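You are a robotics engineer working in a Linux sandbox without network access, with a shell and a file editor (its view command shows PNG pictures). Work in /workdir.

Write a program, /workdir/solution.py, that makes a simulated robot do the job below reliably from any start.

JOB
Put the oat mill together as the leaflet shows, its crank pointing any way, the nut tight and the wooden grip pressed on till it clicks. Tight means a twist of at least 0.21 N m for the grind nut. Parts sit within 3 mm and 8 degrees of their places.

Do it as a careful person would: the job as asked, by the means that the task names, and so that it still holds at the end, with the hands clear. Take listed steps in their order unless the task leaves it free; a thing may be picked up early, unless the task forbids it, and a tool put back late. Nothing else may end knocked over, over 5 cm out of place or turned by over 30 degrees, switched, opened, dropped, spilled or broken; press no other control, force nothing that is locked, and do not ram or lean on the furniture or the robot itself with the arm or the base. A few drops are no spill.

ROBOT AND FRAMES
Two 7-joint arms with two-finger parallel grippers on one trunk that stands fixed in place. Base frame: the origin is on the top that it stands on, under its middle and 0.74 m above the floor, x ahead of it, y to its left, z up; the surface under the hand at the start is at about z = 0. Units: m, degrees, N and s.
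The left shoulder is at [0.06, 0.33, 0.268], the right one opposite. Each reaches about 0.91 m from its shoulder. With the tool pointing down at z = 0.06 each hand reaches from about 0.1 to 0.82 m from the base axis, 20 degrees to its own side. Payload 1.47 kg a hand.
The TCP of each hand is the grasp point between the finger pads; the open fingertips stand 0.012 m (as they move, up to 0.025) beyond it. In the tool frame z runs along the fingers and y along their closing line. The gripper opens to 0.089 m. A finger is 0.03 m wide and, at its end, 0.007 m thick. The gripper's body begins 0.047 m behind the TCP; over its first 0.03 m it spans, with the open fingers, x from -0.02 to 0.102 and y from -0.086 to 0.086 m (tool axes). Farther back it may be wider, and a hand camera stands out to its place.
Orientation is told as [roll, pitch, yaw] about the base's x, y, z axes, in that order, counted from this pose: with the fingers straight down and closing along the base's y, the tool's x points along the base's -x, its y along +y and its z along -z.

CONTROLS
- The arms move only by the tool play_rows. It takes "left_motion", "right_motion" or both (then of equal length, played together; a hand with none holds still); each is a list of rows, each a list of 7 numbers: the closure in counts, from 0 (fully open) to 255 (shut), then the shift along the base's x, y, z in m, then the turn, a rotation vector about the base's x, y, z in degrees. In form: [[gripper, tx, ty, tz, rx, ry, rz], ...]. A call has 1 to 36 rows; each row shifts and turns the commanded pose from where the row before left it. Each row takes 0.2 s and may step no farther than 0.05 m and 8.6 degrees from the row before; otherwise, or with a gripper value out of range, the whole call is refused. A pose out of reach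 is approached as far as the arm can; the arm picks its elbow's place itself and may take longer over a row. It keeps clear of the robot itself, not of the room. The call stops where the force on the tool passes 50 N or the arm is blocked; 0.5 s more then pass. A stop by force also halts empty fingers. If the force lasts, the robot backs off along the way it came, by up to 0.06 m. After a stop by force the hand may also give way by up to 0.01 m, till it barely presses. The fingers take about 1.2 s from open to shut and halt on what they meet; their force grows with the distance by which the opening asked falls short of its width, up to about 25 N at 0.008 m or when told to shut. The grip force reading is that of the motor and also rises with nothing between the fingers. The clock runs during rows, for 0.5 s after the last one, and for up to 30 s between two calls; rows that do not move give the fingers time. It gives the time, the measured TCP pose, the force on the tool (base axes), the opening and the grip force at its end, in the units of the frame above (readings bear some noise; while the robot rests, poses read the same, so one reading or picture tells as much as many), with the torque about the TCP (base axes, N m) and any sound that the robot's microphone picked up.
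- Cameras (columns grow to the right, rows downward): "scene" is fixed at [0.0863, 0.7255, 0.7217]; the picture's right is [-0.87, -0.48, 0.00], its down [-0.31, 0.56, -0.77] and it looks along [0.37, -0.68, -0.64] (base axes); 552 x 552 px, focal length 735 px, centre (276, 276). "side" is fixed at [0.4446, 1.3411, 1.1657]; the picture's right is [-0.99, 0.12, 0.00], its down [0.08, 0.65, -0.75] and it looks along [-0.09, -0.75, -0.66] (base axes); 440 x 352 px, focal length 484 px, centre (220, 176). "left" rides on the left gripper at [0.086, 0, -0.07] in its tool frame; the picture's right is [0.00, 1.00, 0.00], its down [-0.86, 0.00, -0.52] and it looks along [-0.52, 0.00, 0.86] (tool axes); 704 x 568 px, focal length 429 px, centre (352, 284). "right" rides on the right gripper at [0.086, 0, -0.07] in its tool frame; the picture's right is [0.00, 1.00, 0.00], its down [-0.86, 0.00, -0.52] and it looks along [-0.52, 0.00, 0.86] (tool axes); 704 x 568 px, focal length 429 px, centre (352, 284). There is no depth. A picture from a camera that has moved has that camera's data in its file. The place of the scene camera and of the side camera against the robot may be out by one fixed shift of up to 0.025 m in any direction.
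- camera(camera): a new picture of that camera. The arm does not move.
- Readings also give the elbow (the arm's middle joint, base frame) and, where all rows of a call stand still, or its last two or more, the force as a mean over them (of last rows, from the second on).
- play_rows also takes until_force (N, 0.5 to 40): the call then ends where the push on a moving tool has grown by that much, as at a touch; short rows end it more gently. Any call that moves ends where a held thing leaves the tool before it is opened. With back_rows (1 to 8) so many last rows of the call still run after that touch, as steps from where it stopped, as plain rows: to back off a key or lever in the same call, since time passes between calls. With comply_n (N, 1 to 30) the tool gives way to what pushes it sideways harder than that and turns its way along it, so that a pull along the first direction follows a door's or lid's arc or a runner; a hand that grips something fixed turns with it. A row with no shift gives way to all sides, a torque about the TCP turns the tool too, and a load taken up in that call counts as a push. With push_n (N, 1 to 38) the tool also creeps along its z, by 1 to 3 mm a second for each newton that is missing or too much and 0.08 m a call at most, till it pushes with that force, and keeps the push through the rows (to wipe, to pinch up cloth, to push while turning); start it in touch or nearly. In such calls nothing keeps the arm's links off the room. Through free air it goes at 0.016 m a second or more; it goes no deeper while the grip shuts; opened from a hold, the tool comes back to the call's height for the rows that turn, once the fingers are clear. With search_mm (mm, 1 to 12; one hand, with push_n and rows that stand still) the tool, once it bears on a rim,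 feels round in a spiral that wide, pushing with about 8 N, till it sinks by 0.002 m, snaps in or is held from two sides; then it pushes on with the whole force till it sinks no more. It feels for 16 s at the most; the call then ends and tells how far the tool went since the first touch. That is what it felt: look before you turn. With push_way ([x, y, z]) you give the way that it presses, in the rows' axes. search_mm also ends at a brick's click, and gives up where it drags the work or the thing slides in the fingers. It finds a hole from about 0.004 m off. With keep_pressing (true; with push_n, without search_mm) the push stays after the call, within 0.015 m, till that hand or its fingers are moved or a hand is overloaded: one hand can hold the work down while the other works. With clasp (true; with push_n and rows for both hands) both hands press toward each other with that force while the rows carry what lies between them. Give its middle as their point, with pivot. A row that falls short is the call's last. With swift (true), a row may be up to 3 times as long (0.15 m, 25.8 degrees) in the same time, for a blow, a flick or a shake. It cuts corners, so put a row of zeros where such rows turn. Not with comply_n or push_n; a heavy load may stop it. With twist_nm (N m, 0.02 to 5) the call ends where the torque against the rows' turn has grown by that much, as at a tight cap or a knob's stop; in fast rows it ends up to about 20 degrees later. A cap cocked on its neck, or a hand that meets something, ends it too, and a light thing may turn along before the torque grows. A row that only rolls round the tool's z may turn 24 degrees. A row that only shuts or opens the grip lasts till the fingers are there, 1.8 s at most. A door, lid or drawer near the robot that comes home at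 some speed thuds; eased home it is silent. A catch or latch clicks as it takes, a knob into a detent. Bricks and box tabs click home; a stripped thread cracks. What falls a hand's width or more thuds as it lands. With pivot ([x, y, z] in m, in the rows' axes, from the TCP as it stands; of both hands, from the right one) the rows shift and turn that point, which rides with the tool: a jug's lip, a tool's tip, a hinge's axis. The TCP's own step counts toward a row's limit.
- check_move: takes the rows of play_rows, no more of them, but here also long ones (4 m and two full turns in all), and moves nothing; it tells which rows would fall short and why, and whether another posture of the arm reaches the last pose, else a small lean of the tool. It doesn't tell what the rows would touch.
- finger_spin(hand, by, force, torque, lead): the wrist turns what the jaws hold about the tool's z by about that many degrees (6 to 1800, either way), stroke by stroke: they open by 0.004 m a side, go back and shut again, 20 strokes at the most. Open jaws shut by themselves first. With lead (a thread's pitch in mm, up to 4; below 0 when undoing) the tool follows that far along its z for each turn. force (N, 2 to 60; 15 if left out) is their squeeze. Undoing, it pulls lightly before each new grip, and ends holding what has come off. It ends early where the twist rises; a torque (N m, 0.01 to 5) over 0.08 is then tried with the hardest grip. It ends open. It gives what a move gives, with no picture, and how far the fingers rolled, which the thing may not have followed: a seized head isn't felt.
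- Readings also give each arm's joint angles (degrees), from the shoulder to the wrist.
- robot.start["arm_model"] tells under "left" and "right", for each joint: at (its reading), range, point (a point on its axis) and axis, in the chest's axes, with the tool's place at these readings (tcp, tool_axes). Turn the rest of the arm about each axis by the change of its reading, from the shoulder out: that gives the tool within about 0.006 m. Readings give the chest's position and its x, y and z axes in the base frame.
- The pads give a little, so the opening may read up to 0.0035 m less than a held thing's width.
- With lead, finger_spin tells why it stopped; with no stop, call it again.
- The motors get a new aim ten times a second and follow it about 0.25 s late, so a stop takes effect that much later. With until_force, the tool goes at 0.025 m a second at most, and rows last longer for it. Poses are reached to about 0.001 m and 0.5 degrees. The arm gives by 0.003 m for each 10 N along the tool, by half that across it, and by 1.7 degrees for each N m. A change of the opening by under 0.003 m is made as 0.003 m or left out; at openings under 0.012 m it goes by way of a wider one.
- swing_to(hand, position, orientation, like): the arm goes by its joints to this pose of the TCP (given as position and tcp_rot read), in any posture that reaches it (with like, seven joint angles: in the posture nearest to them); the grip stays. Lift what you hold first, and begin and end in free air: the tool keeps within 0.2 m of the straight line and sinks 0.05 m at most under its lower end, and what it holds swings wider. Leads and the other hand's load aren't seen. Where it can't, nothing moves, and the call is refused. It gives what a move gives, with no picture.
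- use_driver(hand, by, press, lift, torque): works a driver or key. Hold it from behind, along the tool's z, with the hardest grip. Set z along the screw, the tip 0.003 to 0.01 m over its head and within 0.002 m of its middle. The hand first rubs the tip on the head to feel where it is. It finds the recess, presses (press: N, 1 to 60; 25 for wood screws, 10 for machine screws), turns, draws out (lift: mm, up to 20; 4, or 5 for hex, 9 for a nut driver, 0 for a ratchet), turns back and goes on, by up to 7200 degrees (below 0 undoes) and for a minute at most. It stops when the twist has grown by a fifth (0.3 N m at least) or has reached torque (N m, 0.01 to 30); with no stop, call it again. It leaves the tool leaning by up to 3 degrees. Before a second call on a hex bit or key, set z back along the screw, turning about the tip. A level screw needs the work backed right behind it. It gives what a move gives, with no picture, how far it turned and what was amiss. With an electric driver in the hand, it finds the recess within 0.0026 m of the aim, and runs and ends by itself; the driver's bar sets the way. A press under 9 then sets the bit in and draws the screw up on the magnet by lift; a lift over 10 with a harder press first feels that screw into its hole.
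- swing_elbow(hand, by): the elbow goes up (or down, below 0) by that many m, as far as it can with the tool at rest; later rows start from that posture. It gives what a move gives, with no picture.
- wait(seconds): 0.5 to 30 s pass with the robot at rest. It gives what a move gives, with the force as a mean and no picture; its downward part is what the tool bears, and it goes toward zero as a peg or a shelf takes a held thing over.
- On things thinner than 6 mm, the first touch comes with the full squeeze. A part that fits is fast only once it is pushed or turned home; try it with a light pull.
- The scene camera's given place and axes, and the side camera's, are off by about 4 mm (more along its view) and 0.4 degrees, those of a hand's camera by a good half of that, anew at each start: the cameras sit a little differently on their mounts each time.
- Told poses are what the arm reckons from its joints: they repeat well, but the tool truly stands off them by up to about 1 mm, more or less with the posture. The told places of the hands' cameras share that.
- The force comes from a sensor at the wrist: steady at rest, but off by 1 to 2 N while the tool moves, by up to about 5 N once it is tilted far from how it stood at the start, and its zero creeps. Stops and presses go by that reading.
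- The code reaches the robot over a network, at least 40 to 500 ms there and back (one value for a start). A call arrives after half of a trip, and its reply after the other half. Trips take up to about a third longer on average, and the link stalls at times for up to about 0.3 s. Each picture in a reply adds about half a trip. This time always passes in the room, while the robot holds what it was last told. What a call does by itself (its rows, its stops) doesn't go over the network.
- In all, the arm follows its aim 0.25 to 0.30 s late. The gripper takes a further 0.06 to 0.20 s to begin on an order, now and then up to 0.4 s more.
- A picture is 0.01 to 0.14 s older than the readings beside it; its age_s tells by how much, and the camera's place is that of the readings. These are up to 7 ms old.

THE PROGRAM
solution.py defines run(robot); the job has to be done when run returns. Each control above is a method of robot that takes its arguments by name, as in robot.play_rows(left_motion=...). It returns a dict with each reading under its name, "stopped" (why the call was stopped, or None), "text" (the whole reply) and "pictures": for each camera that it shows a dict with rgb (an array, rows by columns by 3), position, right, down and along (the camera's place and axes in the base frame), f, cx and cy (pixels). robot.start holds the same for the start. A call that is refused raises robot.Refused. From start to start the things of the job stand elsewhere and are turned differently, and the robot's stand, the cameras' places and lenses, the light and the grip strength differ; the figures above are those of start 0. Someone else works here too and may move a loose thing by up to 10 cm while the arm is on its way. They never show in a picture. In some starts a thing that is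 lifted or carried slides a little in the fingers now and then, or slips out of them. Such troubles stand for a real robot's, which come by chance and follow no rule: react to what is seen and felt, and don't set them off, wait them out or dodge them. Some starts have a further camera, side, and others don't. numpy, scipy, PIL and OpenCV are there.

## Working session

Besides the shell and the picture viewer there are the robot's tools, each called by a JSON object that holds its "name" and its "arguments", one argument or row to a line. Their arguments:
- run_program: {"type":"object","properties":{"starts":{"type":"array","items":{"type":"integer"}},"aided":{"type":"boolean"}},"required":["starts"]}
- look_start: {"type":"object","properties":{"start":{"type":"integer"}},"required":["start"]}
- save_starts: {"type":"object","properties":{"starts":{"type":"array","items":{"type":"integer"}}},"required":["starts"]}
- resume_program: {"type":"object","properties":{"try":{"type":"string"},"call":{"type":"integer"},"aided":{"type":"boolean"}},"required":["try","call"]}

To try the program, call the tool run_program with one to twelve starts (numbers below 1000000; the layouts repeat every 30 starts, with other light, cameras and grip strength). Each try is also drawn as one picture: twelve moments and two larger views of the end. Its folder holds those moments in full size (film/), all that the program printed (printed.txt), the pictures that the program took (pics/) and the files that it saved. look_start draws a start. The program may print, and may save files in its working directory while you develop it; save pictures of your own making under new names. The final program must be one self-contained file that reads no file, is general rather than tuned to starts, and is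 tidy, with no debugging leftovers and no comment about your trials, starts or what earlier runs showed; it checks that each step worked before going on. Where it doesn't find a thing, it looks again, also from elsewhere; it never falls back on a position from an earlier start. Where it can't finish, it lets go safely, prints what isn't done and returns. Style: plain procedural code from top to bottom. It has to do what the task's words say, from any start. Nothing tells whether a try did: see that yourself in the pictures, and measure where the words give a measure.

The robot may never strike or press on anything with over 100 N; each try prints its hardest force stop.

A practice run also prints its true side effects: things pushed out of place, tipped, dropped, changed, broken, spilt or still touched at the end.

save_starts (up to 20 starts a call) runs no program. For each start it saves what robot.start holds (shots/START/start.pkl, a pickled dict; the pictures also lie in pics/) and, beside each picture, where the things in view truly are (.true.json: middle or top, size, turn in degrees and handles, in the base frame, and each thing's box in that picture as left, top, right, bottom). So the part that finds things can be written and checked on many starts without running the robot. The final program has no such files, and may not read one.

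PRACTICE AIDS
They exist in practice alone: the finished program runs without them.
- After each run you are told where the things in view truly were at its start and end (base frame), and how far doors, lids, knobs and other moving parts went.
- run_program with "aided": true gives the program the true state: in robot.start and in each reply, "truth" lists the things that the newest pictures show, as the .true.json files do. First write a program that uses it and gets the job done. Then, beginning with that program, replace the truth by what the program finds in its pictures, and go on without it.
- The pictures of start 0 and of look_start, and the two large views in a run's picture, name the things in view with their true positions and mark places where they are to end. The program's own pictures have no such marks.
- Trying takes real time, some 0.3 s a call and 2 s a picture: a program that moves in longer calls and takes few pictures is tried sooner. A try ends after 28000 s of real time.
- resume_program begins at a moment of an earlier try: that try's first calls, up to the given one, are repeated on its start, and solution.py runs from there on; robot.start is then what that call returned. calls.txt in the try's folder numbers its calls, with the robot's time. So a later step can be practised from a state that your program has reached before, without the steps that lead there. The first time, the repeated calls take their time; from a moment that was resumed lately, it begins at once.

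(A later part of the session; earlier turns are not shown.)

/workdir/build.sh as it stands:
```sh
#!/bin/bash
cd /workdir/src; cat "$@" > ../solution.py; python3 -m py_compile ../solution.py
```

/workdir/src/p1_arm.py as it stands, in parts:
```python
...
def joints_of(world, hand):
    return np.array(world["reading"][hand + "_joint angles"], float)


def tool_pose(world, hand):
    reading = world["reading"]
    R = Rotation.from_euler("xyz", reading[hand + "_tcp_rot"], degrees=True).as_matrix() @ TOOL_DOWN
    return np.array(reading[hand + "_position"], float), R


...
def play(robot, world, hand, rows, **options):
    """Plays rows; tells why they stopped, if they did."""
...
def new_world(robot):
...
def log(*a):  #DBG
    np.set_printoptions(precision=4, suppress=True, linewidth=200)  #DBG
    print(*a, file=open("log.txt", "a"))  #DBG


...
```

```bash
    if pose is not None:  #DBG
        log("  look at", name, round(score, 2), pose[0] * 1000, pose[1][:, 2], round(heading(pose[1][:, 0]), 1), "moved", (middle_of(name, pose) - middle_of(name, known)) * 1000)  #DBG
        show(world, pictures[-1:], PARTS[name]["form"], pose, name)  #DBG
    if score > FAINT:
        world["poses"][name] = pose
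    return score


# ---------------------------------------------------------------- picking up and setting down

def width_of(name):
    return 2 * PARTS[name]["held"][0]


def gape_for(name):
    return width_of(name) + 0.018


def holds_of(name):
    """Ways to hold a part: the tool's pose in the part's frame, the lean from the part's axis, and a cost."""
    _, low, high = PARTS[name]["held"]
    tip, line_of_touch = fingertip(width_of(name)), np.linspace(low, high, 25) - (low + high) / 2
    holds = []
    for lean in (*range(-180, -30, 10), *range(-30, 40, 5), *range(40, 180, 10)):
        R = tool_rotation(0, lean)
        for x in (-0.009, -0.005, 0, 0.005, 0.009):
            for depth in (-0.001, 0.001, 0.0028, 0.0045, 0.007, 0.01, 0.014):
                touch = np.array([x, 0, tip - depth]) + line_of_touch[:, None] * R[2]
                bite = np.mean((np.abs(touch[:, 0]) < 0.014) & (touch[:, 2] < tip - 0.0005)) * (high - low)
                if bite > 0.003:
                    cost = 0.008 / bite + abs(x) * 40 + abs(depth - 0.01) * 25
                    holds.append(((EZ * (low + high) / 2 - R @ (x, 0, tip - depth), R), lean, cost))
    return holds


def room_for(tools, balls, solids):
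    return hand_clearance(np.array([p for p, _ in tools]), np.array([R for _, R in tools]), balls, solids)


def seat_of(world, name, yaw=0.0):
    """A part's pose in the mill."""
    below = world["poses"]["stand"][0] if name != "grip" else compose(world["poses"]["crank"], (CRANK_PIN, np.eye(3)))[0]
    return below * (1, 1, 0) + EZ * PARTS[name]["seat"], turn(EZ, yaw)


def fitting_costs(world, name, holds):
    """What it costs to put the part into the mill with each hold; infinite where that won't do."""
    stack = [solid for below in world["mill"] for solid in placed(PARTS[below]["solids"][:3 if below != "crank" else 1],
                                                                  world["poses"][below])]
    seat = seat_of(world, name)
    room = room_for([compose(seat, hold) for hold, _, _ in holds], hand_spheres(width_of(name) + 0.008),
                    stack if name != "grip" else placed(PARTS["crank"]["solids"], world["poses"]["crank"]))
    leans = np.array([lean for _, lean, _ in holds])
    least, most = {"nut": (0, 0), "grip": (-10, 10), "sleeve": (-20, 30), "collar": (-35, 50)}.get(name, (-20, 40))
    fine = (room > 0.0015) & (leans >= least) & (leans <= most)
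    if name == "nut":
        fine &= np.array([abs(hold[0][0]) < 0.001 for hold, _, _ in holds])
    return np.where(fine, np.abs(leans) / 40 + np.maximum(0.005 - room, 0) * 300, np.inf)


def setting_tilts(name, holds, upside_down):
    """For each hold, the best tilt at which the part can be let go on the table, and what that costs."""
    costs, tilts = np.full(len(holds), np.inf), np.zeros(len(holds))
    choices = [(tilt, 2.5 + (tilt / 9) ** 2) for tilt in (0, -6, 6, -12, 12, -18, 18)]
    choices += [(s * tilt, 7 + ((tilt - 90) / 15) ** 2) for s in (-1, 1) for tilt in (75, 90, 100, 110)] * upside_down
    for tilt, cost in choices:
        R = turn(EY, tilt)
        pose = (-EZ * (hull_of(name) @ R[2]).min(), R)
        room = room_for([compose(pose, hold) for hold, _, _ in holds], hand_spheres(width_of(name)), fixed_solids()[:1])
        leans = np.array([wrap(lean + tilt) for _, lean, _ in holds])
        total = cost + ((leans - 8) / 45) ** 4 + np.where((room > 0.0012) & (leans > -45) & (leans < 62), 0, np.inf)
        tilts[total < costs], costs = tilt, np.minimum(costs, total)
    return tilts, costs


def way_up(R):
    """The direction nearest to the vertical in which open fingers come away from what is between them."""
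    return unit(EZ - R[:, 1] * R[2, 1])


def grasps_for(world, name):
    """Tool poses that take the part where it lies, with their costs, and whether each can put it straight into the mill."""
    pose, holds = world["poses"][name], holds_of(name)
    fitting = fitting_costs(world, name, holds)
    setting = setting_tilts(name, holds, bool(pose[1][2, 2] < -0.35))[1]
    if name == "nut" and pose[1][2, 2] < 0.9999:
        fitting[:] = np.inf
    turns = {"sleeve": range(0, 360, 90), "crank": (0, 180)}.get(name, range(0, 360, 15))
    options = []
    for spin in turns:
        frame = compose(pose, (np.zeros(3), turn(EZ, spin)))
        for (hold, lean, cost), fit_cost, set_cost in zip(holds, fitting, setting):
            tool = compose(frame, hold)
            if min(fit_cost, set_cost) < np.inf and tool[1][2, 2] < -0.45 and abs(tool[1][2, 1]) < 0.45:
                cost += min(fit_cost, set_cost) + abs(tool[1][2, 1]) * 2 + max(tool[1][2, 2] + 0.85, 0) * 3
                options.append({"tool": tool, "cost": cost, "direct": fit_cost <= set_cost, "kind": (spin, lean)})
    if not options:
        return []
    tools, others = [option["tool"] for option in options], solids_of(world, name)
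    gaping = hand_spheres(gape_for(name))
    floors = [solid for solid in others if solid["centre"][2] + solid["half"][2] < 0.0101]
    shut = room_for(tools, hand_spheres(width_of(name)), others)
    options, shut = [option for option, room in zip(options, shut) if room > 0.0012], shut[shut > 0.0012]
    if not options:
        return []
    tools = [option["tool"] for option in options]
    around = [solid for solid in solids_of(world) if not any(solid is floor for floor in floors)]
    room = np.min([room_for([shifted(tool, way_up(tool[1]) * up) for tool in tools], gaping, around)
                   for up in (0, 0.012, 0.025, 0.045, 0.07)], 0)
    low = np.minimum(shut, room_for(tools, gaping, floors))
    soft = room_for(tools, gaping, world["cloth"])
    best = {}
    for option, free, above_floor, from_cloth in zip(options, room, low, soft):
        option["cost"] += max(0.006 - free, 0) * 400 + max(0.0025 - above_floor, 0) * 250 + max(0.005 - from_cloth, 0) * 120
        if free > 0.001 and above_floor > 0.0012 and option["cost"] < best.get(option["kind"], {"cost": np.inf})["cost"]:
            best[option["kind"]] = option
    return list(best.values())


def lift_for(world, name):
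    """How far a part is raised straight up before the arm swings."""
    return SHAFT_TIP + 0.015 - world["poses"][name][0][2] if on_shaft(world, name) else 0.085


def go_over(robot, world, name):
    """Brings the better hand over the part; gives that hand and the grasp that it has in view."""
    grasps = grasps_for(world, name)
    if not grasps:
        return None
    lift = max(lift_for(world, name), 0.06)
    routes = [[shifted(grasp["tool"], way_up(grasp["tool"][1]) * up) for up in (lift, lift / 2, 0)] for grasp in grasps]
    costs, solids = np.array([grasp["cost"] for grasp in grasps]), solids_of(world)
    near = "left" if world["poses"][name][0][1] > 0 else "right"
    choice = None
    for hand, handicap in ((near, 0.0), (other_hand(near), 1.5)):
        if choice is None or choice[0] > costs.min() + handicap + 2.5:
            park(robot, world, other_hand(hand))
            planned = plan(world, hand, routes, costs + handicap, OPEN_HAND, solids)
            if planned and (choice is None or planned[0] < choice[0]):
                choice = (*planned, hand)
    if choice is None:
        return None
    _, index, path, hand = choice
    log(" grasp", name, hand, grasps[index]["kind"], "direct", grasps[index]["direct"], round(grasps[index]["cost"], 2), "of", len(grasps))  #DBG
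    if world["closure"][hand]:
        set_fingers(robot, world, hand, FULL_OPENING)
    world["parked"].discard(hand)
    path = joint_path(world, hand, path[-1], OPEN_HAND, solids)
    return (hand, grasps[index]) if path and swing(robot, world, hand, path) else None


def same_grasp(world, name, grasp):
    """The grasp that is most like a planned one, now that the part is known better; None if there is none."""
    best, least = None, np.inf
    for other in grasps_for(world, name):
        change = difference(other["tool"], grasp["tool"])
        shift, spin = np.linalg.norm(change[:3]), np.degrees(np.linalg.norm(change[3:]))
        if shift < 0.02 and spin < 17 and other["cost"] < grasp["cost"] + 1.5 and other["cost"] + spin / 12 < least:
            best, least = other, other["cost"] + spin / 12
    return best


def over(grasp, up):
    return shifted(grasp["tool"], way_up(grasp["tool"][1]) * up)


def reach_round(robot, world, name):
    """Brings open fingers round a part, looking on the way; gives the hand and the grasp, or None to begin again."""
    arrived = go_over(robot, world, name)
    if arrived is None:
        raise Trouble("the %s is out of reach" % PARTS[name]["title"])
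    hand, grasp = arrived
    pictures = [take_picture(robot, world, hand)]
    if look_at(world, name, pictures) < FAINT:
        find_again(robot, world, name)
        return None
    grasp = same_grasp(world, name, grasp)
    if grasp is None:
        return None
    world["closure"][hand] = closure_for(gape_for(name))
    stop = move(robot, world, hand, over(grasp, 0.04), 0.012)
    pictures.append(take_picture(robot, world, hand))
    score = look_at(world, name, pictures)
    if not stop and min(merit_of(world, name, [picture], world["poses"][name]) for picture in pictures) > 0.6 * score > 0.2:
        note_evidence(world, name, pictures, score)
        calibrate(world)
        world["poses"][name] = polish(world, name, pictures, world["poses"][name], 0.001)[1] \
            if not on_shaft(world, name) else world["poses"][name]
        grasp = same_grasp(world, name, grasp)
        if grasp and not move(robot, world, hand, over(grasp, 0.03), 0.012):
            stop = move(robot, world, hand, over(grasp, 0.003), 0.004, until_force=6) or \
                settle(robot, world, hand, grasp["tool"])
            last = take_picture(robot, world, hand)
            shown = merit(world, name, [last], *(a[None] for a in world["poses"][name]), 0.0015)[0]
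            log("  at grasp", stop, round(shown, 2), force_on(world, hand))  #DBG
            show(world, [last], PARTS[name]["form"], world["poses"][name], name + "_at")  #DBG
            if not stop and shown > 0.5 * score:
                return hand, grasp
    rise(robot, world, hand, 0.06)
    return None


def rise(robot, world, hand, height):
    tool = tool_pose(world, hand)
    move(robot, world, hand, shifted(tool, (way_up(tool[1]) if world["held"] is None else EZ) * height), 0.012)


def check_hold(world):
    held = world["held"]
    if held and abs(opening_of(world, held["hand"]) - width_of(held["name"]) + 0.001) > 0.0045:
        raise Trouble("the %s is not in the fingers" % PARTS[held["name"]]["title"])


def pick_up(robot, world, name):
    """Takes a part and lifts it; tells whether this hold can put it into the mill."""
    for _ in range(6):
        reached = reach_round(robot, world, name)
        if reached:
            break
    else:
        raise Trouble("the %s can't be taken" % PARTS[name]["title"])
    hand, grasp = reached
    lift = lift_for(world, name)
    set_fingers(robot, world, hand, 0)
    position, R = compose(invert(tool_pose(world, hand)), world["poses"][name])
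    axis = unit(R[:, 2] * (1, 0, 1))
    middle = middle_of(name, (position, R)) * (1, 0, 1)
    R = turn(np.cross(R[:, 2], axis) + 1e-9, angle_between(R[:, 2], axis)) @ R
    world["held"] = {"name": name, "hand": hand, "pose": (middle - axis * PARTS[name]["height"] / 2, R)}
    log("  closed", opening_of(world, hand), force_on(world, hand), "hold", world["held"]["pose"][0] * 1000, "was y", position[1] * 1000)  #DBG
    check_hold(world)
    move(robot, world, hand, shifted(tool_pose(world, hand), EZ * 0.02), 0.005)
    rise(robot, world, hand, lift - 0.02)
    log("  lifted", opening_of(world, hand), force_on(world, hand))  #DBG
    check_hold(world)
    return grasp["direct"]


def in_tool_frame(picture):
    return dict(picture, told=compose(invert(picture["tool"]), picture["told"]), tool=(np.zeros(3), np.eye(3)))


def look_in_hand(world, pictures):
    """Measures how the held part sits in the fingers."""
    held = world["held"]
    name, (position, R) = held["name"], held["pose"]
    form, pictures = PARTS[name]["form"], [dict(in_tool_frame(picture), **{"hidden by": []}) for picture in pictures]
    pivot = position + R[:, 2] * np.mean(PARTS[name]["held"][1:])
    slides = np.array([(x, z, pitch) for x in np.arange(-0.01, 0.0101, 0.002) for z in np.arange(-0.008, 0.0161, 0.002)
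                       for pitch in range(-42, 43, 6)])
    turns = from_rotvec(np.radians(slides[:, 2:]) * EY)
    positions = pivot + turns @ (position - pivot) + slides[:, :1] * EX + slides[:, 1:2] * EZ
    support = edge_support(world, pictures[-1:], form, positions, turns @ R, 0.001)[0]
    k = np.argmax(support - np.linalg.norm(slides * (8, 8, 0.002), axis=1))
    about = np.stack([np.cross(EY, R[:, 2]), EY, R[:, 2]], 1)
    results = []
    for start, loose in (((position, R), 1), ((positions[k], turns[k] @ R), 5)):
        body = {"form": form, "pose": start, "pictures": pictures,
                "firm": stiffness((0.0005 * loose, 0.0002, 0.0002 * loose), (0.1, 0.5 * loose, 2), about)}
        fit(world, [body], [0.002, 0.002])
        if PARTS[name]["sides"] == 4 and name != "sleeve":
            body["pose"] = best_spin(world, name, pictures, body["pose"])
        fit(world, [body], [0.0012, 0.0008, 0.0008])
        score = edge_support(world, pictures, form, body["pose"][0][None], body["pose"][1][None], 0.0003)[0][0]
        results.append((score + 0.04 * (loose == 1), body["pose"]))
        log("  in hand", loose, round(score, 2), (body["pose"][0] - position) * 1000, np.degrees(rotvec(body["pose"][1] @ R.T)))  #DBG
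    score, held["pose"] = max(results, key=lambda result: result[0])
    show(world, pictures[-1:], form, held["pose"], name + "_hand")  #DBG
    return score


def tool_for(world, pose):
    """The tool's pose that puts the held part there."""
    return compose(pose, invert(world["held"]["pose"]))


def held_pose(world):
    return compose(tool_pose(world, world["held"]["hand"]), world["held"]["pose"])


def loaded_hand(world):
    """Spheres that cover the hand and what it holds."""
    held = world["held"]
    points = hull_of(held["name"]) @ held["pose"][1].T + held["pose"][0]
    return np.vstack([hand_spheres(width_of(held["name"])), np.column_stack([points, np.full(len(points), 0.004)])])


def present_hold(world):
    """The held part's hold in the terms of holds_of, and the turn of the part about its axis in it."""
    position, R = invert(world["held"]["pose"])
    spin = turn(EZ, heading(R[:, 1]) - 90)
    position, R = spin.T @ position, spin.T @ R
    return ((position, R), math.degrees(math.atan2(R[2, 0], -R[0, 0])), 0.0), spin


def free_spots(world, name):
    """Level places with room round them, and what each costs."""
    hand = world["held"]["hand"]
    spots = grid((0.33, -0.2 * SIDE[hand]), 0.12, 0.22, 0.02)
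    reach = np.linalg.norm(hull_of(name)[:, :2], axis=1).max()
    tall = [solid for solid in solids_of(world, name) + world["cloth"] if solid["centre"][2] + solid["half"][2] > 0.0101]
    room = clearance((spots + 0.018 * EZ)[:, None], reach, tall)
    edge = np.min([np.abs(outside_board(spots, board)) for board in world["boards"]], 0) - reach
    from_shoulder = np.linalg.norm((spots - world["model"][hand]["point"][0])[:, :2], axis=1)
    costs = np.maximum(0.07 - room, 0) * 30 + np.maximum(0.03 - edge, 0) * 40 + np.abs(from_shoulder - 0.34) * 4
    costs[(room < 0.012) | (edge < 0.004)] = np.inf
    chosen = []
    while len(chosen) < 7 and costs.min() < np.inf:
        k = np.argmin(costs)
        chosen.append((spots[k], costs[k]))
        costs[np.linalg.norm(spots - spots[k], axis=1) < 0.05] = np.inf
    return chosen


def lower(robot, world, hand, depth, step, force):
    """Goes straight down till it is that deep or meets something; tells whether it did meet something."""
    count = max(1, math.ceil(depth / step))
    stop = play(robot, world, hand, [[world["closure"][hand], 0, 0, -depth / count, 0, 0, 0]] * count, until_force=force)
    log("    lower", round(depth, 4), stop, force_on(world, hand), world["held"] and held_pose(world)[0] * 1000)  #DBG
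    check_hold(world)
    return bool(stop)


def let_go(robot, world, height, margin=0.014):
    """Opens the fingers and takes the hand straight up."""
    held = world["held"]
    world["poses"][held["name"]] = held_pose(world)
    set_fingers(robot, world, held["hand"], width_of(held["name"]) + margin)
    world["held"] = None
    rise(robot, world, held["hand"], height)


def set_down(robot, world):
    """Stands the held part on a free place, as upright as the hold allows."""
    name, hand = world["held"]["name"], world["held"]["hand"]
    look_in_hand(world, [take_picture(robot, world, hand)])
    hold, spin = present_hold(world)
    tilts, cost = setting_tilts(name, [hold], bool(abs(hold[1]) > 70))
    tilt = tilts[0] if cost[0] < np.inf else np.clip(hold[1], -20, 35) - hold[1]
    routes, costs, solids = [], [], solids_of(world, name)
    for spot, spot_cost in free_spots(world, name):
        rotations = np.array([turn(EZ, yaw) @ turn(EY, tilt) @ spin.T for yaw in range(0, 360, 30)])
        tools = [tool_for(world, pose) for pose in zip(at_rest(world, name, np.tile(spot, (12, 1)), rotations), rotations)]
        room = np.min([room_for([shifted(tool, EZ * up) for tool in tools], hand_spheres(gape_for(name)), solids)
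                       for up in (0.002, 0.03, 0.06)], 0)
        routes += [[shifted(tool, EZ * up) for up in (0.07, 0.035, 0)] for tool, free in zip(tools, room) if free > 0]
        costs += [spot_cost] * int(np.sum(room > 0))
    log(" set down", name, "lean", round(hold[1]), "tilt", tilt, len(routes))  #DBG
    index = go(robot, world, hand, routes, np.array(costs), loaded_hand(world), solids) if routes else None
    if index is None:
        raise Trouble("there is no place for the %s" % PARTS[name]["title"])
    check_hold(world)
    move(robot, world, hand, shifted(routes[index][-1], EZ * 0.025), 0.015)
    lower(robot, world, hand, 0.02, 0.004, 5) or lower(robot, world, hand, 0.009, 0.001, 3)
    let_go(robot, world, 0.07, 0.018)
    position, R = world["poses"][name]
    rested = upright_to(R[:, 2]).T @ R if R[2, 2] > 0.8 else R
    world["poses"][name] = at_rest(world, name, middle_of(name, (position, R))[None], rested[None])[0], rested
    look_at(world, name, [take_picture(robot, world, hand)])


E
cat > src/p6_job.py <<'E'
# ---------------------------------------------------------------- putting the parts on

def target_of(name):
    """The part whose top a part goes over, and the height at which they meet."""
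    if name in ("runner", "hopper", "crank"):
        return "sleeve", 0.14
    return {"pan": ("stand", 0.055), "grip": ("crank", 0.152)}.get(name, ("stand", SHAFT_TIP))


def look_at_mill(world, name, pictures):
    """Measures where the held part has to go; tells how far the mill stands from where it was thought."""
    base = "pan" if "pan" in world["mill"] else "stand"
    form, (position, R) = PARTS[base]["form"], world["poses"][base]
    for picture in pictures:
        picture["hidden by"] = placed(PARTS[name]["solids"], compose(picture["tool"], world["held"]["pose"]), 0.002) + \
            [solid for below in world["mill"] for solid in placed(PARTS[below]["solids"], world["poses"][below])]
    spots = grid(position, 0.11, 0.11, 0.003) + EZ * position[2]
    support, views = edge_support(world, pictures, form, spots, np.tile(R, (len(spots), 1, 1)), 0.002)
    support *= np.minimum(views / len(pictures) / 0.5, 1)
    k = np.argmax(support - 0.1 * (np.linalg.norm(spots - position, axis=1) > 0.003))
    body = {"form": form, "pose": (spots[k], R), "pictures": pictures, "firm": stiffness((0.005, 0.005, 0.0003), 0.02)}
    fit(world, [body], [0.003, 0.002, 0.0015, 0.001])
    moved = (body["pose"][0] - position) * (1, 1, 0)
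    log("  mill", round(support[k], 2), moved * 1000, body["pose"][0][2] * 1000)  #DBG
    if support[k] < 0.25:
        raise Trouble("the mill is not where it was")
    for below in world["mill"]:
        world["poses"][below] = shifted(world["poses"][below], moved)
    return np.linalg.norm(moved)


def aim_for(world, name, pictures):
    """The point, and for a square the turn, at which the held part has to enter."""
    target, _ = target_of(name)
    body = {"form": PARTS[target]["form"], "pose": world["poses"][target], "pictures": pictures,
            "firm": stiffness((0.002, 0.002, 0.0005), (0.02, 0.02, 3))}
    if target == "sleeve":
        body["form"] = SLEEVE_TOP
        body["pose"] = best_spin(world, "sleeve", pictures, body["pose"])
    elif target == "crank":
        rotations = np.array([turn(EZ, yaw) for yaw in range(0, 360, 2)])
        support = merit(world, "crank", pictures, np.tile(body["pose"][0], (180, 1)), rotations, 0.0015)
        body["pose"] = body["pose"][0], rotations[np.argmax(support)]
    elif name != "pan":
        body["form"] = SHAFT
    fit(world, [body], [0.002, 0.0015, 0.001, 0.0007])
    support = edge_support(world, pictures, body["form"], body["pose"][0][None], body["pose"][1][None], 0.0004)[0][0]
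    log("  aim", target, round(support, 2), body["pose"][0] * 1000, (body["pose"][0] - world["poses"][target][0]) * 1000, round(heading(body["pose"][1][:, 0]), 1), round(heading(world["poses"][target][1][:, 0]), 1))  #DBG
    show(world, pictures, body["form"], body["pose"], name + "_aim")  #DBG
    world["poses"][target] = body["pose"][0] * (1, 1, 0) + EZ * world["poses"][target][0][2], body["pose"][1]
    point = compose(body["pose"], (CRANK_PIN, np.eye(3)))[0] if target == "crank" else body["pose"][0]
    return point * (1, 1, 0), heading(body["pose"][1][:, 0])


def fitting_route(world, name, yaw):
    """The tool's poses for two looks at the mill, over it and at the seat."""
    seat = seat_of(world, name, yaw)
    high = tool_for(world, shifted(seat, EZ * (SHAFT_TIP + 0.014 - seat[0][2])))
    back, side = unit(high[1][:, 0] * (-1, -1, 0)) * (PARTS[name]["radius"] + 0.028), high[1][:, 1] * 0.033
    down = tool_for(world, seat)
    return [shifted(high, back + side), shifted(high, back - side), high, shifted(down, (high[0] - down[0]) / 2), down]


def go_to_mill(robot, world, name):
    """Carries the held part over the mill and measures both; gives the part's pose at the height of the table."""
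    hand = world["held"]["hand"]
    for _ in range(4):
        square = target_of(name)[0] == "sleeve"
        yaws = heading(world["poses"]["sleeve"][1][:, 0]) + np.arange(0, 360, 90) if square else np.arange(0, 360, 15)
        routes, solids = [fitting_route(world, name, yaw) for yaw in yaws], solids_of(world, name)
        room = np.min([room_for([route[k] for route in routes], hand_spheres(width_of(name) + 0.006), solids)
                       for k in range(5)], 0)
        log("  fitting room", room.max().round(4), "lean", round(present_hold(world)[0][1], 1))  #DBG
        fine = np.flatnonzero(room > 0.0005)
        index = go(robot, world, hand, [routes[k] for k in fine], np.maximum(0.004 - room[fine], 0) * 300,
                   loaded_hand(world), solids) if len(fine) else None
        if index is None:
            raise Trouble("the %s can't be put on with this hold" % PARTS[name]["title"])
        route, yaw = routes[fine[index]], yaws[fine[index]]
        check_hold(world)
        pictures = [take_picture(robot, world, hand)]
        move(robot, world, hand, route[1], 0.02)
        check_hold(world)
        pictures.append(take_picture(robot, world, hand))
        before, seat = world["held"]["pose"], seat_of(world, name)[0]
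        look_in_hand(world, pictures)
        slid = difference(world["held"]["pose"], before)
        if look_at_mill(world, name, pictures) < 0.012 and np.linalg.norm(slid * (1, 1, 1, 0.06, 0.06, 0.06)) < 0.006:
            point, facing = aim_for(world, name, pictures)
            if square:
                yaw = facing + 90 * round(wrap(heading(held_pose(world)[1][:, 0]) - facing) / 90)
            if np.linalg.norm((point - seat)[:2]) < 0.015:
                return point, turn(EZ, yaw)
    raise Trouble("the %s can't be lined up" % PARTS[name]["title"])


def feel_in(robot, world, hand, width, push):
    """Lets the tool feel for the hole."""
    play(robot, world, hand, [[world["closure"][hand], 0, 0, 0, 0, 0, 0]] * 2, push_n=push, search_mm=width,
         push_way=[0, 0, -1])
    log("    search", world["reading"]["text"][:400], held_pose(world)[0] * 1000)  #DBG
    check_hold(world)


def height_of_held(world):
    return held_pose(world)[0][2]


def thread_on(robot, world, name, aim):
    """Lowers the held part over the shaft to its seat; tells whether it got there."""
    hand, seat, entry = world["held"]["hand"], PARTS[name]["seat"], target_of(name)[1]
    move(robot, world, hand, tool_for(world, shifted(aim, EZ * (SHAFT_TIP + 0.012))), 0.02)
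    if entry < SHAFT_TIP:
        settle(robot, world, hand, tool_for(world, shifted(aim, EZ * (SHAFT_TIP + 0.005))))
        if lower(robot, world, hand, height_of_held(world) - entry - 0.006, 0.004, 5):
            return False
    settle(robot, world, hand, tool_for(world, shifted(aim, EZ * (entry + 0.003))))
    if lower(robot, world, hand, min(0.011, entry + 0.003 - seat), 0.001, 3.5) and height_of_held(world) > seat + 0.003:
        feel_in(robot, world, hand, 3, 9)
        if height_of_held(world) > entry - 0.003:
            return False
    for _ in range(3):
        if height_of_held(world) > seat + 0.005:
            lower(robot, world, hand, height_of_held(world) - seat - 0.004, 0.003, 7)
        if height_of_held(world) < seat + 0.008:
            lower(robot, world, hand, height_of_held(world) - seat + 0.002, 0.001, 3.5)
        if height_of_held(world) < seat + 0.002:
            return True
    return False


def put_on(robot, world, name):
    hand = world["held"]["hand"]
    for _ in range(3):
        if thread_on(robot, world, name, go_to_mill(robot, world, name)):
            let_go(robot, world, SHAFT_TIP + 0.025 - PARTS[name]["seat"])
            return
        rise(robot, world, hand, SHAFT_TIP + 0.015 - height_of_held(world))
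    raise Trouble("the %s does not go on" % PARTS[name]["title"])


def run(robot):
    world = new_world(robot)
    look_round(robot, world)
    for name in ORDER[:7]:
        log("=====", name, "t", world["reading"]["t"])  #DBG
        while not pick_up(robot, world, name):
            set_down(robot, world)
        hand = world["held"]["hand"]
        put_on(robot, world, name)
        look_at(world, name, [take_picture(robot, world, hand)])
        world["mill"].append(name)
        world["poses"][name] = seat_of(world, name, heading(world["poses"][name][1][:, 0]))
        pickle.dump({k: v for k, v in world.items() if k not in ("evidence", "reading")}, open("world_%s.pkl" % name, "wb"))  #DBG
E
python3 - <<'E'
s=open('/workdir/src/p4_find.py').read()
s=s.replace('''def table_grey''','''FAINT = 0.38


def table_grey''',1)
s=s.replace('''def find_flat(''','''def on_shaft(world, name):
    position = world["poses"][name][0]
    return name != "stand" and np.linalg.norm((position - seat_of(world, name)[0])[:2]) < 0.012 and position[2] > 0.012


def seat_of(world, name, yaw=0.0):
    """A part's pose in the mill."""
    below = world["poses"]["stand"][0] if name != "grip" else compose(world["poses"]["crank"], (CRANK_PIN, np.eye(3)))[0]
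    return below * (1, 1, 0) + EZ * PARTS[name]["seat"], turn(EZ, yaw)


def search_shaft(world, name, pictures):
    """The merit and pose of the best match for a part that sits on the mill, at its seat or caught above it."""
    seat = seat_of(world, name)[0]
    heights = np.arange(-0.002, SHAFT_TIP + 0.001 - seat[2], 0.001)
    yaws = np.arange(0, 360 / PARTS[name]["sides"], 4) if PARTS[name]["sides"] else [0]
    positions = np.repeat(seat + heights[:, None] * EZ, len(yaws), 0)
    rotations = np.tile([turn(EZ, yaw) for yaw in yaws], (len(heights), 1, 1))
    k = np.argmax(merit(world, name, pictures, positions, rotations, 0.001))
    body = {"form": PARTS[name]["form"], "pose": (positions[k], rotations[k]), "pictures": pictures,
            "firm": stiffness((0.0003, 0.0003, 0.002), (0.3, 0.3, 3))}
    fit(world, [body], [0.002, 0.0015, 0.001])
    return merit_of(world, name, pictures, body["pose"]), body["pose"]


def find_flat(''',1)
s=s.replace('''    world["boards"] = [board["pose"] for board in boards]
''','''    world["boards"], world["evidence"] = [board["pose"] for board in boards], boards
''')
open('/workdir/src/p4_find.py','w').write(s+'\n\n')
s=open('/workdir/src/p5_handle.py').read()
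a=s.index('def seat_of');b=s.index('def fitting_costs')
s=s[:a]+s[b:]
open('/workdir/src/p5_handle.py','w').write(s)
s=open('/workdir/src/p1_arm.py').read()
s=s.replace('''def set_fingers(robot, world, hand, opening):
    world["closure"][hand] = int(np.clip(round(255 * (1 - opening / FULL_OPENING)), 0, 255))
''','''def closure_for(opening):
    return int(np.clip(round(255 * (1 - opening / FULL_OPENING)), 0, 255))


def set_fingers(robot, world, hand, opening):
    world["closure"][hand] = closure_for(opening)
''')
open('/workdir/src/p1_arm.py','w').write(s)
s=open('/workdir/src/p2_shapes.py').read()
s=s.replace('''PIN = shape(lathe([(0.004, 0.007)''','''SLEEVE_TOP = shape(square(0.007, 0.007, 0.067, EZ, count=8), prism(0.0069, 0.0069, 0.045, 0.067, 5)[24:])
PIN = shape(lathe([(0.004, 0.007)''')
open('/workdir/src/p2_shapes.py','w').write(s)
s=open('/workdir/src/p3_vision.py').read()
s=s.replace('''def stiffness(shift, tilt, R=np.eye(3)):
    """How firmly a pose is believed: spreads in m and degrees along and about the axes of R."""
    frame = np.kron(np.eye(2), R)''','''def stiffness(shift, tilt, R=np.eye(3)):
    """How firmly a pose is believed: spreads in m and degrees along and about the axes of R."""
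    frame = np.kron(np.eye(2), R)''')
open('/workdir/src/p3_vision.py','w').write(s)
E
echo './build.sh p0_head.py p1_arm.py p2_shapes.py p3_vision.py p4_find.py p5_handle.py p6_job.py' > mk.sh; chmod +x mk.sh; ./mk.sh; python3 -m pyflakes solution.py 2>&1 | head
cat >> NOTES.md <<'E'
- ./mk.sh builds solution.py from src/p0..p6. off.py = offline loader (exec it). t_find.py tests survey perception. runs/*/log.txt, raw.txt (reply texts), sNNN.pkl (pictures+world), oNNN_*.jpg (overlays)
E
```

```text
    """Pose b, given in the frame of pose a. A pose is (position, rotation)."""
    return a[0] + a[1] @ b[0], a[1] @ b[1]


def invert(a):
    return -a[1].T @ a[0], a[1].T


def shifted(pose, shift):
    return pose[0] + np.asarray(shift, float), pose[1]


def nudged(pose, step):
    return pose[0] + step[:3], from_rotvec(step[3:]) @ pose[1]


def difference(pose, reference):
    return np.concatenate([pose[0] - reference[0], rotvec(pose[1] @ reference[1].T)])
python3.13: No module named pyflakes
```

{"name": "run_program", "arguments": {
  "starts": [7]
}}

```text
start 7: the program crashed; ended at 141 s after 77 calls; force stops 0; side effects: mill pan is still touched; picture: runs/009_start7/film.png
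truly, at the start (base frame, m): mill stand middle [0.436, 0.001, 0.085], turned -4.0 degrees; flour pan middle [0.433, 0.24, 0.023], turned -170.0 degrees; grey bed stone middle [0.241, 0.278, 0.009], turned 1.0 degrees; square drive sleeve middle [0.467, -0.336, 0.044], turned -82.0 degrees; beige runner stone middle [0.318, 0.305, 0.021], turned -90.0 degrees; copper hopper middle [0.298, -0.355, 0.026], turned -10.0 degrees; black crank middle [0.45, -0.216, 0.033], turned -82.0 degrees; white collar middle [0.298, -0.217, 0.015], turned -25.0 degrees; grind nut middle [0.241, -0.24, 0.008], turned 77.0 degrees; wooden grip middle [0.4, -0.273, 0.023], turned 85.0 degrees; parts board middle [0.383, -0.277, 0.013], turned -82.0 degrees; parts board middle [0.393, 0.275, 0.005], turned -90.0 degrees; oat mill leaflet middle [0.637, -0.027, 0.133], turned -90.0 degrees
truly, at the end (base frame, m): mill stand middle [0.436, 0.001, 0.085], turned -4.0 degrees; flour pan middle [0.438, 0.002, 0.199], turned 130.0 degrees; grey bed stone middle [0.241, 0.278, 0.009], turned 1.0 degrees; square drive sleeve middle [0.467, -0.336, 0.044], turned -82.0 degrees; beige runner stone middle [0.318, 0.305, 0.021], turned -90.0 degrees; copper hopper middle [0.298, -0.355, 0.026], turned -10.0 degrees; black crank middle [0.45, -0.216, 0.033], turned -82.0 degrees; white collar middle [0.298, -0.217, 0.015], turned -25.0 degrees; grind nut middle [0.241, -0.24, 0.008], turned 77.0 degrees; wooden grip middle [0.4, -0.273, 0.023], turned 85.0 degrees; oat mill leaflet middle [0.637, -0.027, 0.133], turned -90.0 degrees; parts board middle [0.383, -0.277, 0.013], turned -82.0 degrees; teal washcloth middle [0.355, -0.48, 0.023], its own corners [[0.35, -0.489, 0.003], [0.463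, -0.502, 0.005], [0.404, -0.533, 0.036], [0.226, -0.507, 0.003]], 26% lying open; parts board middle [0.393, 0.275, 0.005], turned -90.0 degrees
Traceback (most recent call last):
  File "solution.py", line 1717, in run
    put_on(robot, world, name)
    ~~~~~~^^^^^^^^^^^^^^^^^^^^
  File "solution.py", line 1706, in put_on
    raise Trouble("the %s does not go on" % PARTS[name]["title"])
<run_path>.Trouble: the flour pan does not go on
```

```bash
cd /workdir/runs/009_start7 && cut -c1-220 log.txt | head -120; grep -n -A22 "until_force" raw.txt | sed -n 1,30p | cut -c1-250; wc -l ../../solution.py
```

```text
  posture left 0.2 0.0 [ 53. -43. -29. 135.  -3.  78. -70.] path 1
  picture 1 left t 2.2
  posture left 0.24 0.0 [ 43. -52. -25. 143. -25.  70.  20.] path 1
  picture 2 left t 5.0
  posture left 0.19 0.0 [ 35. -46. -13. 138. -27.  92. 106.] path 1
  picture 3 left t 7.9
  posture right 0.35 0.0 [ -5. -36.  12. 133.  25.  85. -98.] path 3
  picture 4 right t 12.2
  posture right 0.19 0.0 [-12. -48.  13. 144.  15.  66. -16.] path 1
  picture 5 right t 15.1
  posture right 0.21 0.0 [-19. -50.  21. 140.  -2.  83.  76.] path 1
  picture 6 right t 18.0
flat board 0.6295099328928366 [0.393 0.271 0.   ]
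flat board 0.7626771525148661 [ 0.386 -0.275  0.   ]
flat leaflet 0.8367343084078802 [ 0.5433 -0.0263  0.    ]
survey stand [(np.float64(0.86), array([0.438, 0.   , 0.008])), (np.float64(0.36), array([0.439, 0.009, 0.008])), (np.float64(0.3), array([ 0.438, -0.013,  0.008]))] [0.4377 0.0004 0.0003] [ 0. -0.  1.]
survey pan [(np.float64(0.79), array([0.434, 0.241, 0.023])), (np.float64(0.78), array([0.434, 0.24 , 0.023])), (np.float64(0.55), array([0.431, 0.246, 0.03 ]))] [0.4339 0.2406 0.01  ] [-0.     -0.0001  1.    ]
survey hopper [(np.float64(0.93), array([ 0.298, -0.356,  0.026])), (np.float64(0.62), array([ 0.299, -0.361,  0.035])), (np.float64(0.65), array([ 0.293, -0.354,  0.033]))] [ 0.2977 -0.3561  0.01  ] [-0. -0.  1.]
survey runner [(np.float64(0.86), array([0.318, 0.305, 0.021])), (np.float64(0.59), array([0.319, 0.307, 0.033])), (np.float64(0.56), array([0.317, 0.307, 0.03 ]))] [0.3184 0.3051 0.0101] [-0.  0.  1.]
survey bed [(np.float64(0.8), array([0.241, 0.278, 0.009])), (np.float64(0.51), array([0.24 , 0.279, 0.02 ])), (np.float64(0.51), array([0.241, 0.278, 0.022]))] [0.2415 0.2781 0.0001] [ 0. -0.  1.]
survey crank [(np.float64(0.77), array([ 0.447, -0.188,  0.028])), (np.float64(0.56), array([ 0.448, -0.186,  0.018])), (np.float64(0.31), array([ 0.447, -0.197,  0.018]))] [ 0.447  -0.1884  0.0201] [-0.  0.  1.]
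survey sleeve [(np.float64(0.87), array([ 0.467, -0.337,  0.044])), (np.float64(0.36), array([ 0.464, -0.326,  0.043])), (np.float64(0.33), array([ 0.472, -0.349,  0.043]))] [ 0.4669 -0.3373  0.01  ] [-0.  0.  1.]
survey nut [(np.float64(0.83), array([ 0.238, -0.24 ,  0.008])), (np.float64(0.8), array([ 0.242, -0.241,  0.008])), (np.float64(0.79), array([ 0.241, -0.239,  0.009]))] [ 0.2349 -0.2399  0.0017] [ 0.4368 -0.0561  0.8978
survey collar [(np.float64(0.94), array([ 0.298, -0.218,  0.015])), (np.float64(0.89), array([ 0.298, -0.218,  0.017])), (np.float64(0.85), array([ 0.298, -0.217,  0.018]))] [ 0.2981 -0.2176  0.01  ] [ 0. -0.  1.]
survey grip [(np.float64(0.56), array([ 0.4  , -0.273,  0.024])), (np.float64(0.49), array([ 0.4  , -0.274,  0.023])), (np.float64(0.46), array([ 0.399, -0.277,  0.026]))] [ 0.4012 -0.2575  0.0236] [-0.099  -0.995   0.01
  mounts [(array([-2.1383, -1.359 ,  2.0437]), array([-0.0075, -0.135 , -0.2669])), (array([ 0.9365,  0.614 , -2.4515]), array([-0.2456, -0.0525,  0.2155]))]
===== pan t 18.0
  posture left 3.03 2.85 [ 34.  -4.  -8. 140. -32.  54. 122.] path 1
 grasp pan left (255, 25) direct True 2.85 of 439
  picture 7 left t 39.1
  look at pan 0.92 [433.4948 239.2023  10.0744] [ 0.     -0.0001  1.    ] 0.0 moved [-0.4118 -1.3582  0.0559]
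  picture 8 left t 43.3
  look at pan 0.57 [433.5582 238.966   10.2225] [0.     0.0001 1.    ] 0.0 moved [ 0.0631 -0.2347  0.1481]
  posture left 2.86 2.85 [ 31.  -4.  -5. 140. -31.  54. 122.] path 1
 grasp pan left (255, 25) direct True 2.85 of 438
    fingers 0.0887 0 0.0888
  picture 9 left t 50.6
  look at pan 0.92 [442.7224 268.324   10.2174] [-0.  0.  1.] 0.0 moved [ 9.1639 29.3574 -0.0051]
  posture left 2.87 2.85 [ 29.  -5.  -7. 141. -33.  52. 119.] path 1
 grasp pan left (255, 25) direct True 2.85 of 440
  picture 10 left t 56.5
  look at pan 0.92 [442.5327 268.4071  10.2542] [0.     0.0001 1.    ] 0.0 moved [-0.1895  0.0837  0.0368]
  picture 11 left t 60.6
  look at pan 0.88 [442.5198 268.2365  10.413 ] [0.     0.0001 1.    ] -0.0 moved [-0.0129 -0.1699  0.1588]
  mounts [(array([-2.025 , -1.8842,  2.384 ]), array([-0.0782, -0.1492, -0.2861])), (array([ 0.7908,  0.3202, -2.4461]), array([-0.2799, -0.034 ,  0.2057]))]
    settle [ 0.5382 -0.5373 -0.2308] [ 0.199  -0.0521  0.1019] None
    settle [-0.1618  0.6627 -0.3308] [ 0.1023 -0.0263  0.1019] None
    settle [ 0.3382 -0.6373  0.6692] [ 0.1023 -0.0263  0.1019] None
    settle [-0.0618  0.1627 -0.8308] [-0.2606  0.1648  0.0439] None
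  picture 12 left t 69.6
  at grasp None 0.87 [0.2 0.2 0. ]
    fingers 0 255 0.0392
  closed 0.0392 [0.2 0.2 0.1] hold [-13.9999   0.      36.081 ] was y -0.14231604845516
  lifted 0.0392 [ 0.   0.9 -1.4]
  fitting room 0.0021 lean 24.7
  posture left 0.73 0.56 [ 60.  -0.   1. 122. -29.  56.  93.] path 3
swing off None [ 60.4876  -0.2885   1.2809 121.8053 -29.3166  56.19    92.8579] [ 45.5  -0.4  16.3 121.7 -29.1  56.4  92.7]
  posture left 0.57 0.56 [ 45.  -0.  16. 122. -29.  56.  93.] path 1
  picture 13 left t 81.4
  picture 14 left t 83.1
  in hand 1 0.84 [-1.469   0.2137  0.9809] [-0.0031 -1.7453  0.1235]
  in hand 5 0.85 [-1.6442  0.2306  1.0114] [ 0.0107 -2.1341  0.0078]
  mill 0.56 [-1.5193  0.3929 -0.    ] 0.17805034675670062
  aim stand 0.34 [436.3618   0.7076   0.2111] [ 0.2143 -0.1207 -0.0664] 0.0 0.0
    settle [-1.0299 -0.0547 -0.2722] [-0.0249 -0.0576 -0.0592] None
    settle [0.7701 0.6453 0.4278] [-0.1113 -0.0809 -0.1037] None
    settle [-0.3299  0.3453 -0.4722] [-0.0249 -0.0576 -0.0592] None
    settle [ 0.0701 -0.7547  0.0278] [-0.1113 -0.0809 -0.1037] None
    lower 0.114 stopped in row 27 (left hand): the force on the tool changed by as much as was asked; the commanded pose now lies on the row's line, as far along as the tool got [-0.3  0.6 -2. ] [436.4727   0.0328  78.63
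  fitting room 0.0023 lean 26.5
  posture left 0.57 0.51 [ 52.  -1.  11. 122. -31.  57.  95.] path 3
  picture 15 left t 102.3
  picture 16 left t 104.7
  in hand 1 0.83 [-0.1246 -0.1332 -0.1412] [0.0452 0.0747 0.0082]
  in hand 5 0.83 [-0.0759 -0.13   -0.1503] [ 0.0498  0.1732 -0.0041]
  mill 0.51 [-0.0568  0.2683 -0.    ] 0.1690933122312787
  aim stand 0.33 [436.1323   0.8579   0.0474] [-0.1727 -0.118  -0.2301] 0.0 0.0
    settle [-1.2456 -0.9657 -0.2045] [ 0.0975  0.0017 -0.0018] None
    settle [0.3544 0.0343 0.4955] [0.0975 0.0018 0.0982] None
    settle [ 0.3544  0.2343 -0.2045] [-0.6402  0.3188 -0.0106] None
    settle [ 0.3544 -0.3657  0.5955] [ 0.0975  0.0017 -0.0018] None
    lower 0.1146 stopped in row 26 (left hand): the force on the tool changed by as much as was asked; the commanded pose now lies on the row's line, as far along as the tool got [ 0.   0.5 -1.8] [435.9181   0.842   78.8
  fitting room 0.0023 lean 26.4
  posture left 0.58 0.52 [ 42.  -1.  21. 122. -31.  56.  95.] path 3
  picture 17 left t 123.2
  picture 18 left t 124.9
  in hand 1 0.84 [-0.2309  0.0481 -0.0768] [ 0.0047 -0.3706 -0.1141]
  in hand 5 0.84 [-0.2513  0.047  -0.0916] [ 0.0175 -0.452  -0.137 ]
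  mill 0.53 [ 0.0422 -0.0129 -0.    ] 0.2327109003591744
  aim stand 0.36 [436.0967   0.7095   0.2382] [-0.0777 -0.1355 -0.0394] 0.0 0.0
    settle [ 0.0123 -0.8319  0.0767] [-0.0002 -0.1585  0.1573] None
    settle [-0.5877  0.6681 -0.8233] [-0.0265 -0.0619 -0.3426] None
    settle [ 0.3123 -1.0319  1.1767] [-0.0263 -0.062   0.1574] None
    settle [-0.0877  0.4681 -0.9233] [-0.0263 -0.062   0.1574] None
    lower 0.1131 stopped in row 26 (left hand): the force on the tool changed by as much as was asked; the commanded pose now lies on the row's line, as far along as the tool got [-1.8  2.1  0.9] [436.1344   0.7266  78.4
348:----- [88, -1.9743157708656295e-05, -2.324049757680096e-05, -0.0038241782663032777, 0.013362690111174053, -0.057393442276640935, -0.024322930124842494] 7 {'until_force': 6} 
349-t: 66.2
350-left_position: [0.4415, 0.2667, 0.0532]
351-left_tcp_rot: [0.3, 24.8, -105.3]
352-left_force: [-0.3, 0.0, 0.6]
353-left_torque: [-0.01, -0.03, -0.02]
354-left_grip_width: 0.058
355-left_grip_force: 0.1
356-left_joint angles: [27.1, 6.4, -8.1, 143.5, -40.2, 38.8, 127.4]
357-left_elbow: [0.1379, 0.2982, 0.553]
358-right_position: [0.3194, -0.3408, 0.3268]
359-right_tcp_rot: [0.0, 18.0, 99.8]
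360-right_force: [0.1, -0.3, 0.2]
361-right_torque: [0.07, 0.01, -0.01]
362-right_grip_width: 0.0888
363-right_grip_force: 0.0
364-right_joint angles: [-18.6, -49.5, 21.1, 139.9, -1.6, 83.2, 76.3]
365-right_elbow: [-0.115, -0.2509, 0.4961]
366-left joints allow a turn about the tool's z of: [300.0, -50.0]
367-chest position: [-0.0003, 0.0, 0.2681]
368-chest axes: [[1.0, 0.0, 0.0], [0.0, 1.0, 0.0], [0.0, 0.0, 1.0]]
369------ [88, 0.0005618497742178041, -0.0004626973855642591, -0.0035692478636421693, 0.25843613347940253, 0.21087883133871435, 0.4244324800426846] 1 {} 
370-t: 67.1
--
724:----- [255, 0, 0, np.float64(-0.003932094794119077), 0, 0, 0] 29 {'until_force': 5} 
725-t: 94.9
726-left_position: [0.4338, -0.0004, 0.1187]
727-left_tcp_rot: [0.1, 26.5, -164.9]
728-left_force: [-0.3, 0.6, -2.0]
729-left_torque: [-0.07, -0.03, -0.04]
1721 ../../solution.py
```

```bash
cd /workdir && cat > src/x_fine.py <<'E'
def run(robot):
    world = new_world(robot)
    hand = "left"
    def step(tag, rows, **o):
        p0, R0 = tool_pose(world, hand); j0 = joints_of(world, hand)
        play(robot, world, hand, rows, **o)
        p, R = tool_pose(world, hand)
        cmd[:] += np.sum(np.array(rows)[:, 1:4], 0)
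        log(tag, "moved", ((p - p0) * 1000).round(1), "miss", ((p - cmd) * 1000).round(1), world["reading"][hand + "_tcp_rot"], (joints_of(world, hand) - j0).round(1))
    cmd = tool_pose(world, hand)[0].copy()
    Z = [0] * 7
    for k in range(3): step("zero", [Z])
    step("down", [[0, 0, -0.01, -0.004, 0, 0, 0]] * 10)
    for k in range(3): step("zero", [Z])
    step("zero5", [Z] * 5)
    for k in range(8): step("x+.2", [[0, 0.0002, 0, 0, 0, 0, 0]])
    for k in range(8): step("x-.2", [[0, -0.0002, 0, 0, 0, 0, 0]])
    for k in range(6): step("y+.2", [[0, 0, 0.0002, 0, 0, 0, 0]])
    for k in range(6): step("y-.2", [[0, 0, -0.0002, 0, 0, 0, 0]])
    for k in range(6): step("z-1", [[0, 0, 0, -0.001, 0, 0, 0]])
    for k in range(3):
        step("up5", [[0, 0, 0, 0.005, 0, 0, 0]])
        step("down5", [[0, 0, 0, -0.001, 0, 0, 0]] * 5)
    for k in range(3):
        step("up5", [[0, 0, 0, 0.005, 0, 0, 0]])
        step("down5 uf", [[0, 0, 0, -0.001, 0, 0, 0]] * 5, until_force=4)
    for k in range(3):
        step("x1", [[0, 0.001, 0, 0, 0, 0, 0]]); step("x-1", [[0, -0.001, 0, 0, 0, 0, 0]])
E
./build.sh p0_head.py p1_arm.py x_fine.py
```

```text
(no output)
```

{"name": "run_program", "arguments": {
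  "starts": [7]
}}

```text
start 7: the program ran to its end; ended at 59 s after 60 calls; force stops 0; side effects: none; picture: runs/010_start7/film.png
truly, at the start (base frame, m): mill stand middle [0.436, 0.001, 0.085], turned -4.0 degrees; flour pan middle [0.433, 0.24, 0.023], turned -170.0 degrees; grey bed stone middle [0.241, 0.278, 0.009], turned 1.0 degrees; square drive sleeve middle [0.467, -0.336, 0.044], turned -82.0 degrees; beige runner stone middle [0.318, 0.305, 0.021], turned -90.0 degrees; copper hopper middle [0.298, -0.355, 0.026], turned -10.0 degrees; black crank middle [0.45, -0.216, 0.033], turned -82.0 degrees; white collar middle [0.298, -0.217, 0.015], turned -25.0 degrees; grind nut middle [0.241, -0.24, 0.008], turned 77.0 degrees; wooden grip middle [0.4, -0.273, 0.023], turned 85.0 degrees; parts board middle [0.383, -0.277, 0.013], turned -82.0 degrees; parts board middle [0.393, 0.275, 0.005], turned -90.0 degrees; oat mill leaflet middle [0.637, -0.027, 0.133], turned -90.0 degrees
truly, at the end (base frame, m): mill stand middle [0.436, 0.001, 0.085], turned -4.0 degrees; flour pan middle [0.433, 0.24, 0.023], turned -170.0 degrees; grey bed stone middle [0.241, 0.278, 0.009], turned 1.0 degrees; square drive sleeve middle [0.467, -0.336, 0.044], turned -82.0 degrees; beige runner stone middle [0.318, 0.305, 0.021], turned -90.0 degrees; copper hopper middle [0.298, -0.355, 0.026], turned -10.0 degrees; black crank middle [0.45, -0.216, 0.033], turned -82.0 degrees; white collar middle [0.298, -0.217, 0.015], turned -25.0 degrees; grind nut middle [0.241, -0.24, 0.008], turned 77.0 degrees; wooden grip middle [0.4, -0.273, 0.023], turned 85.0 degrees; oat mill leaflet middle [0.637, -0.027, 0.133], turned -90.0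 degrees; parts board middle [0.383, -0.277, 0.013], turned -82.0 degrees; parts board middle [0.393, 0.275, 0.005], turned -90.0 degrees
```

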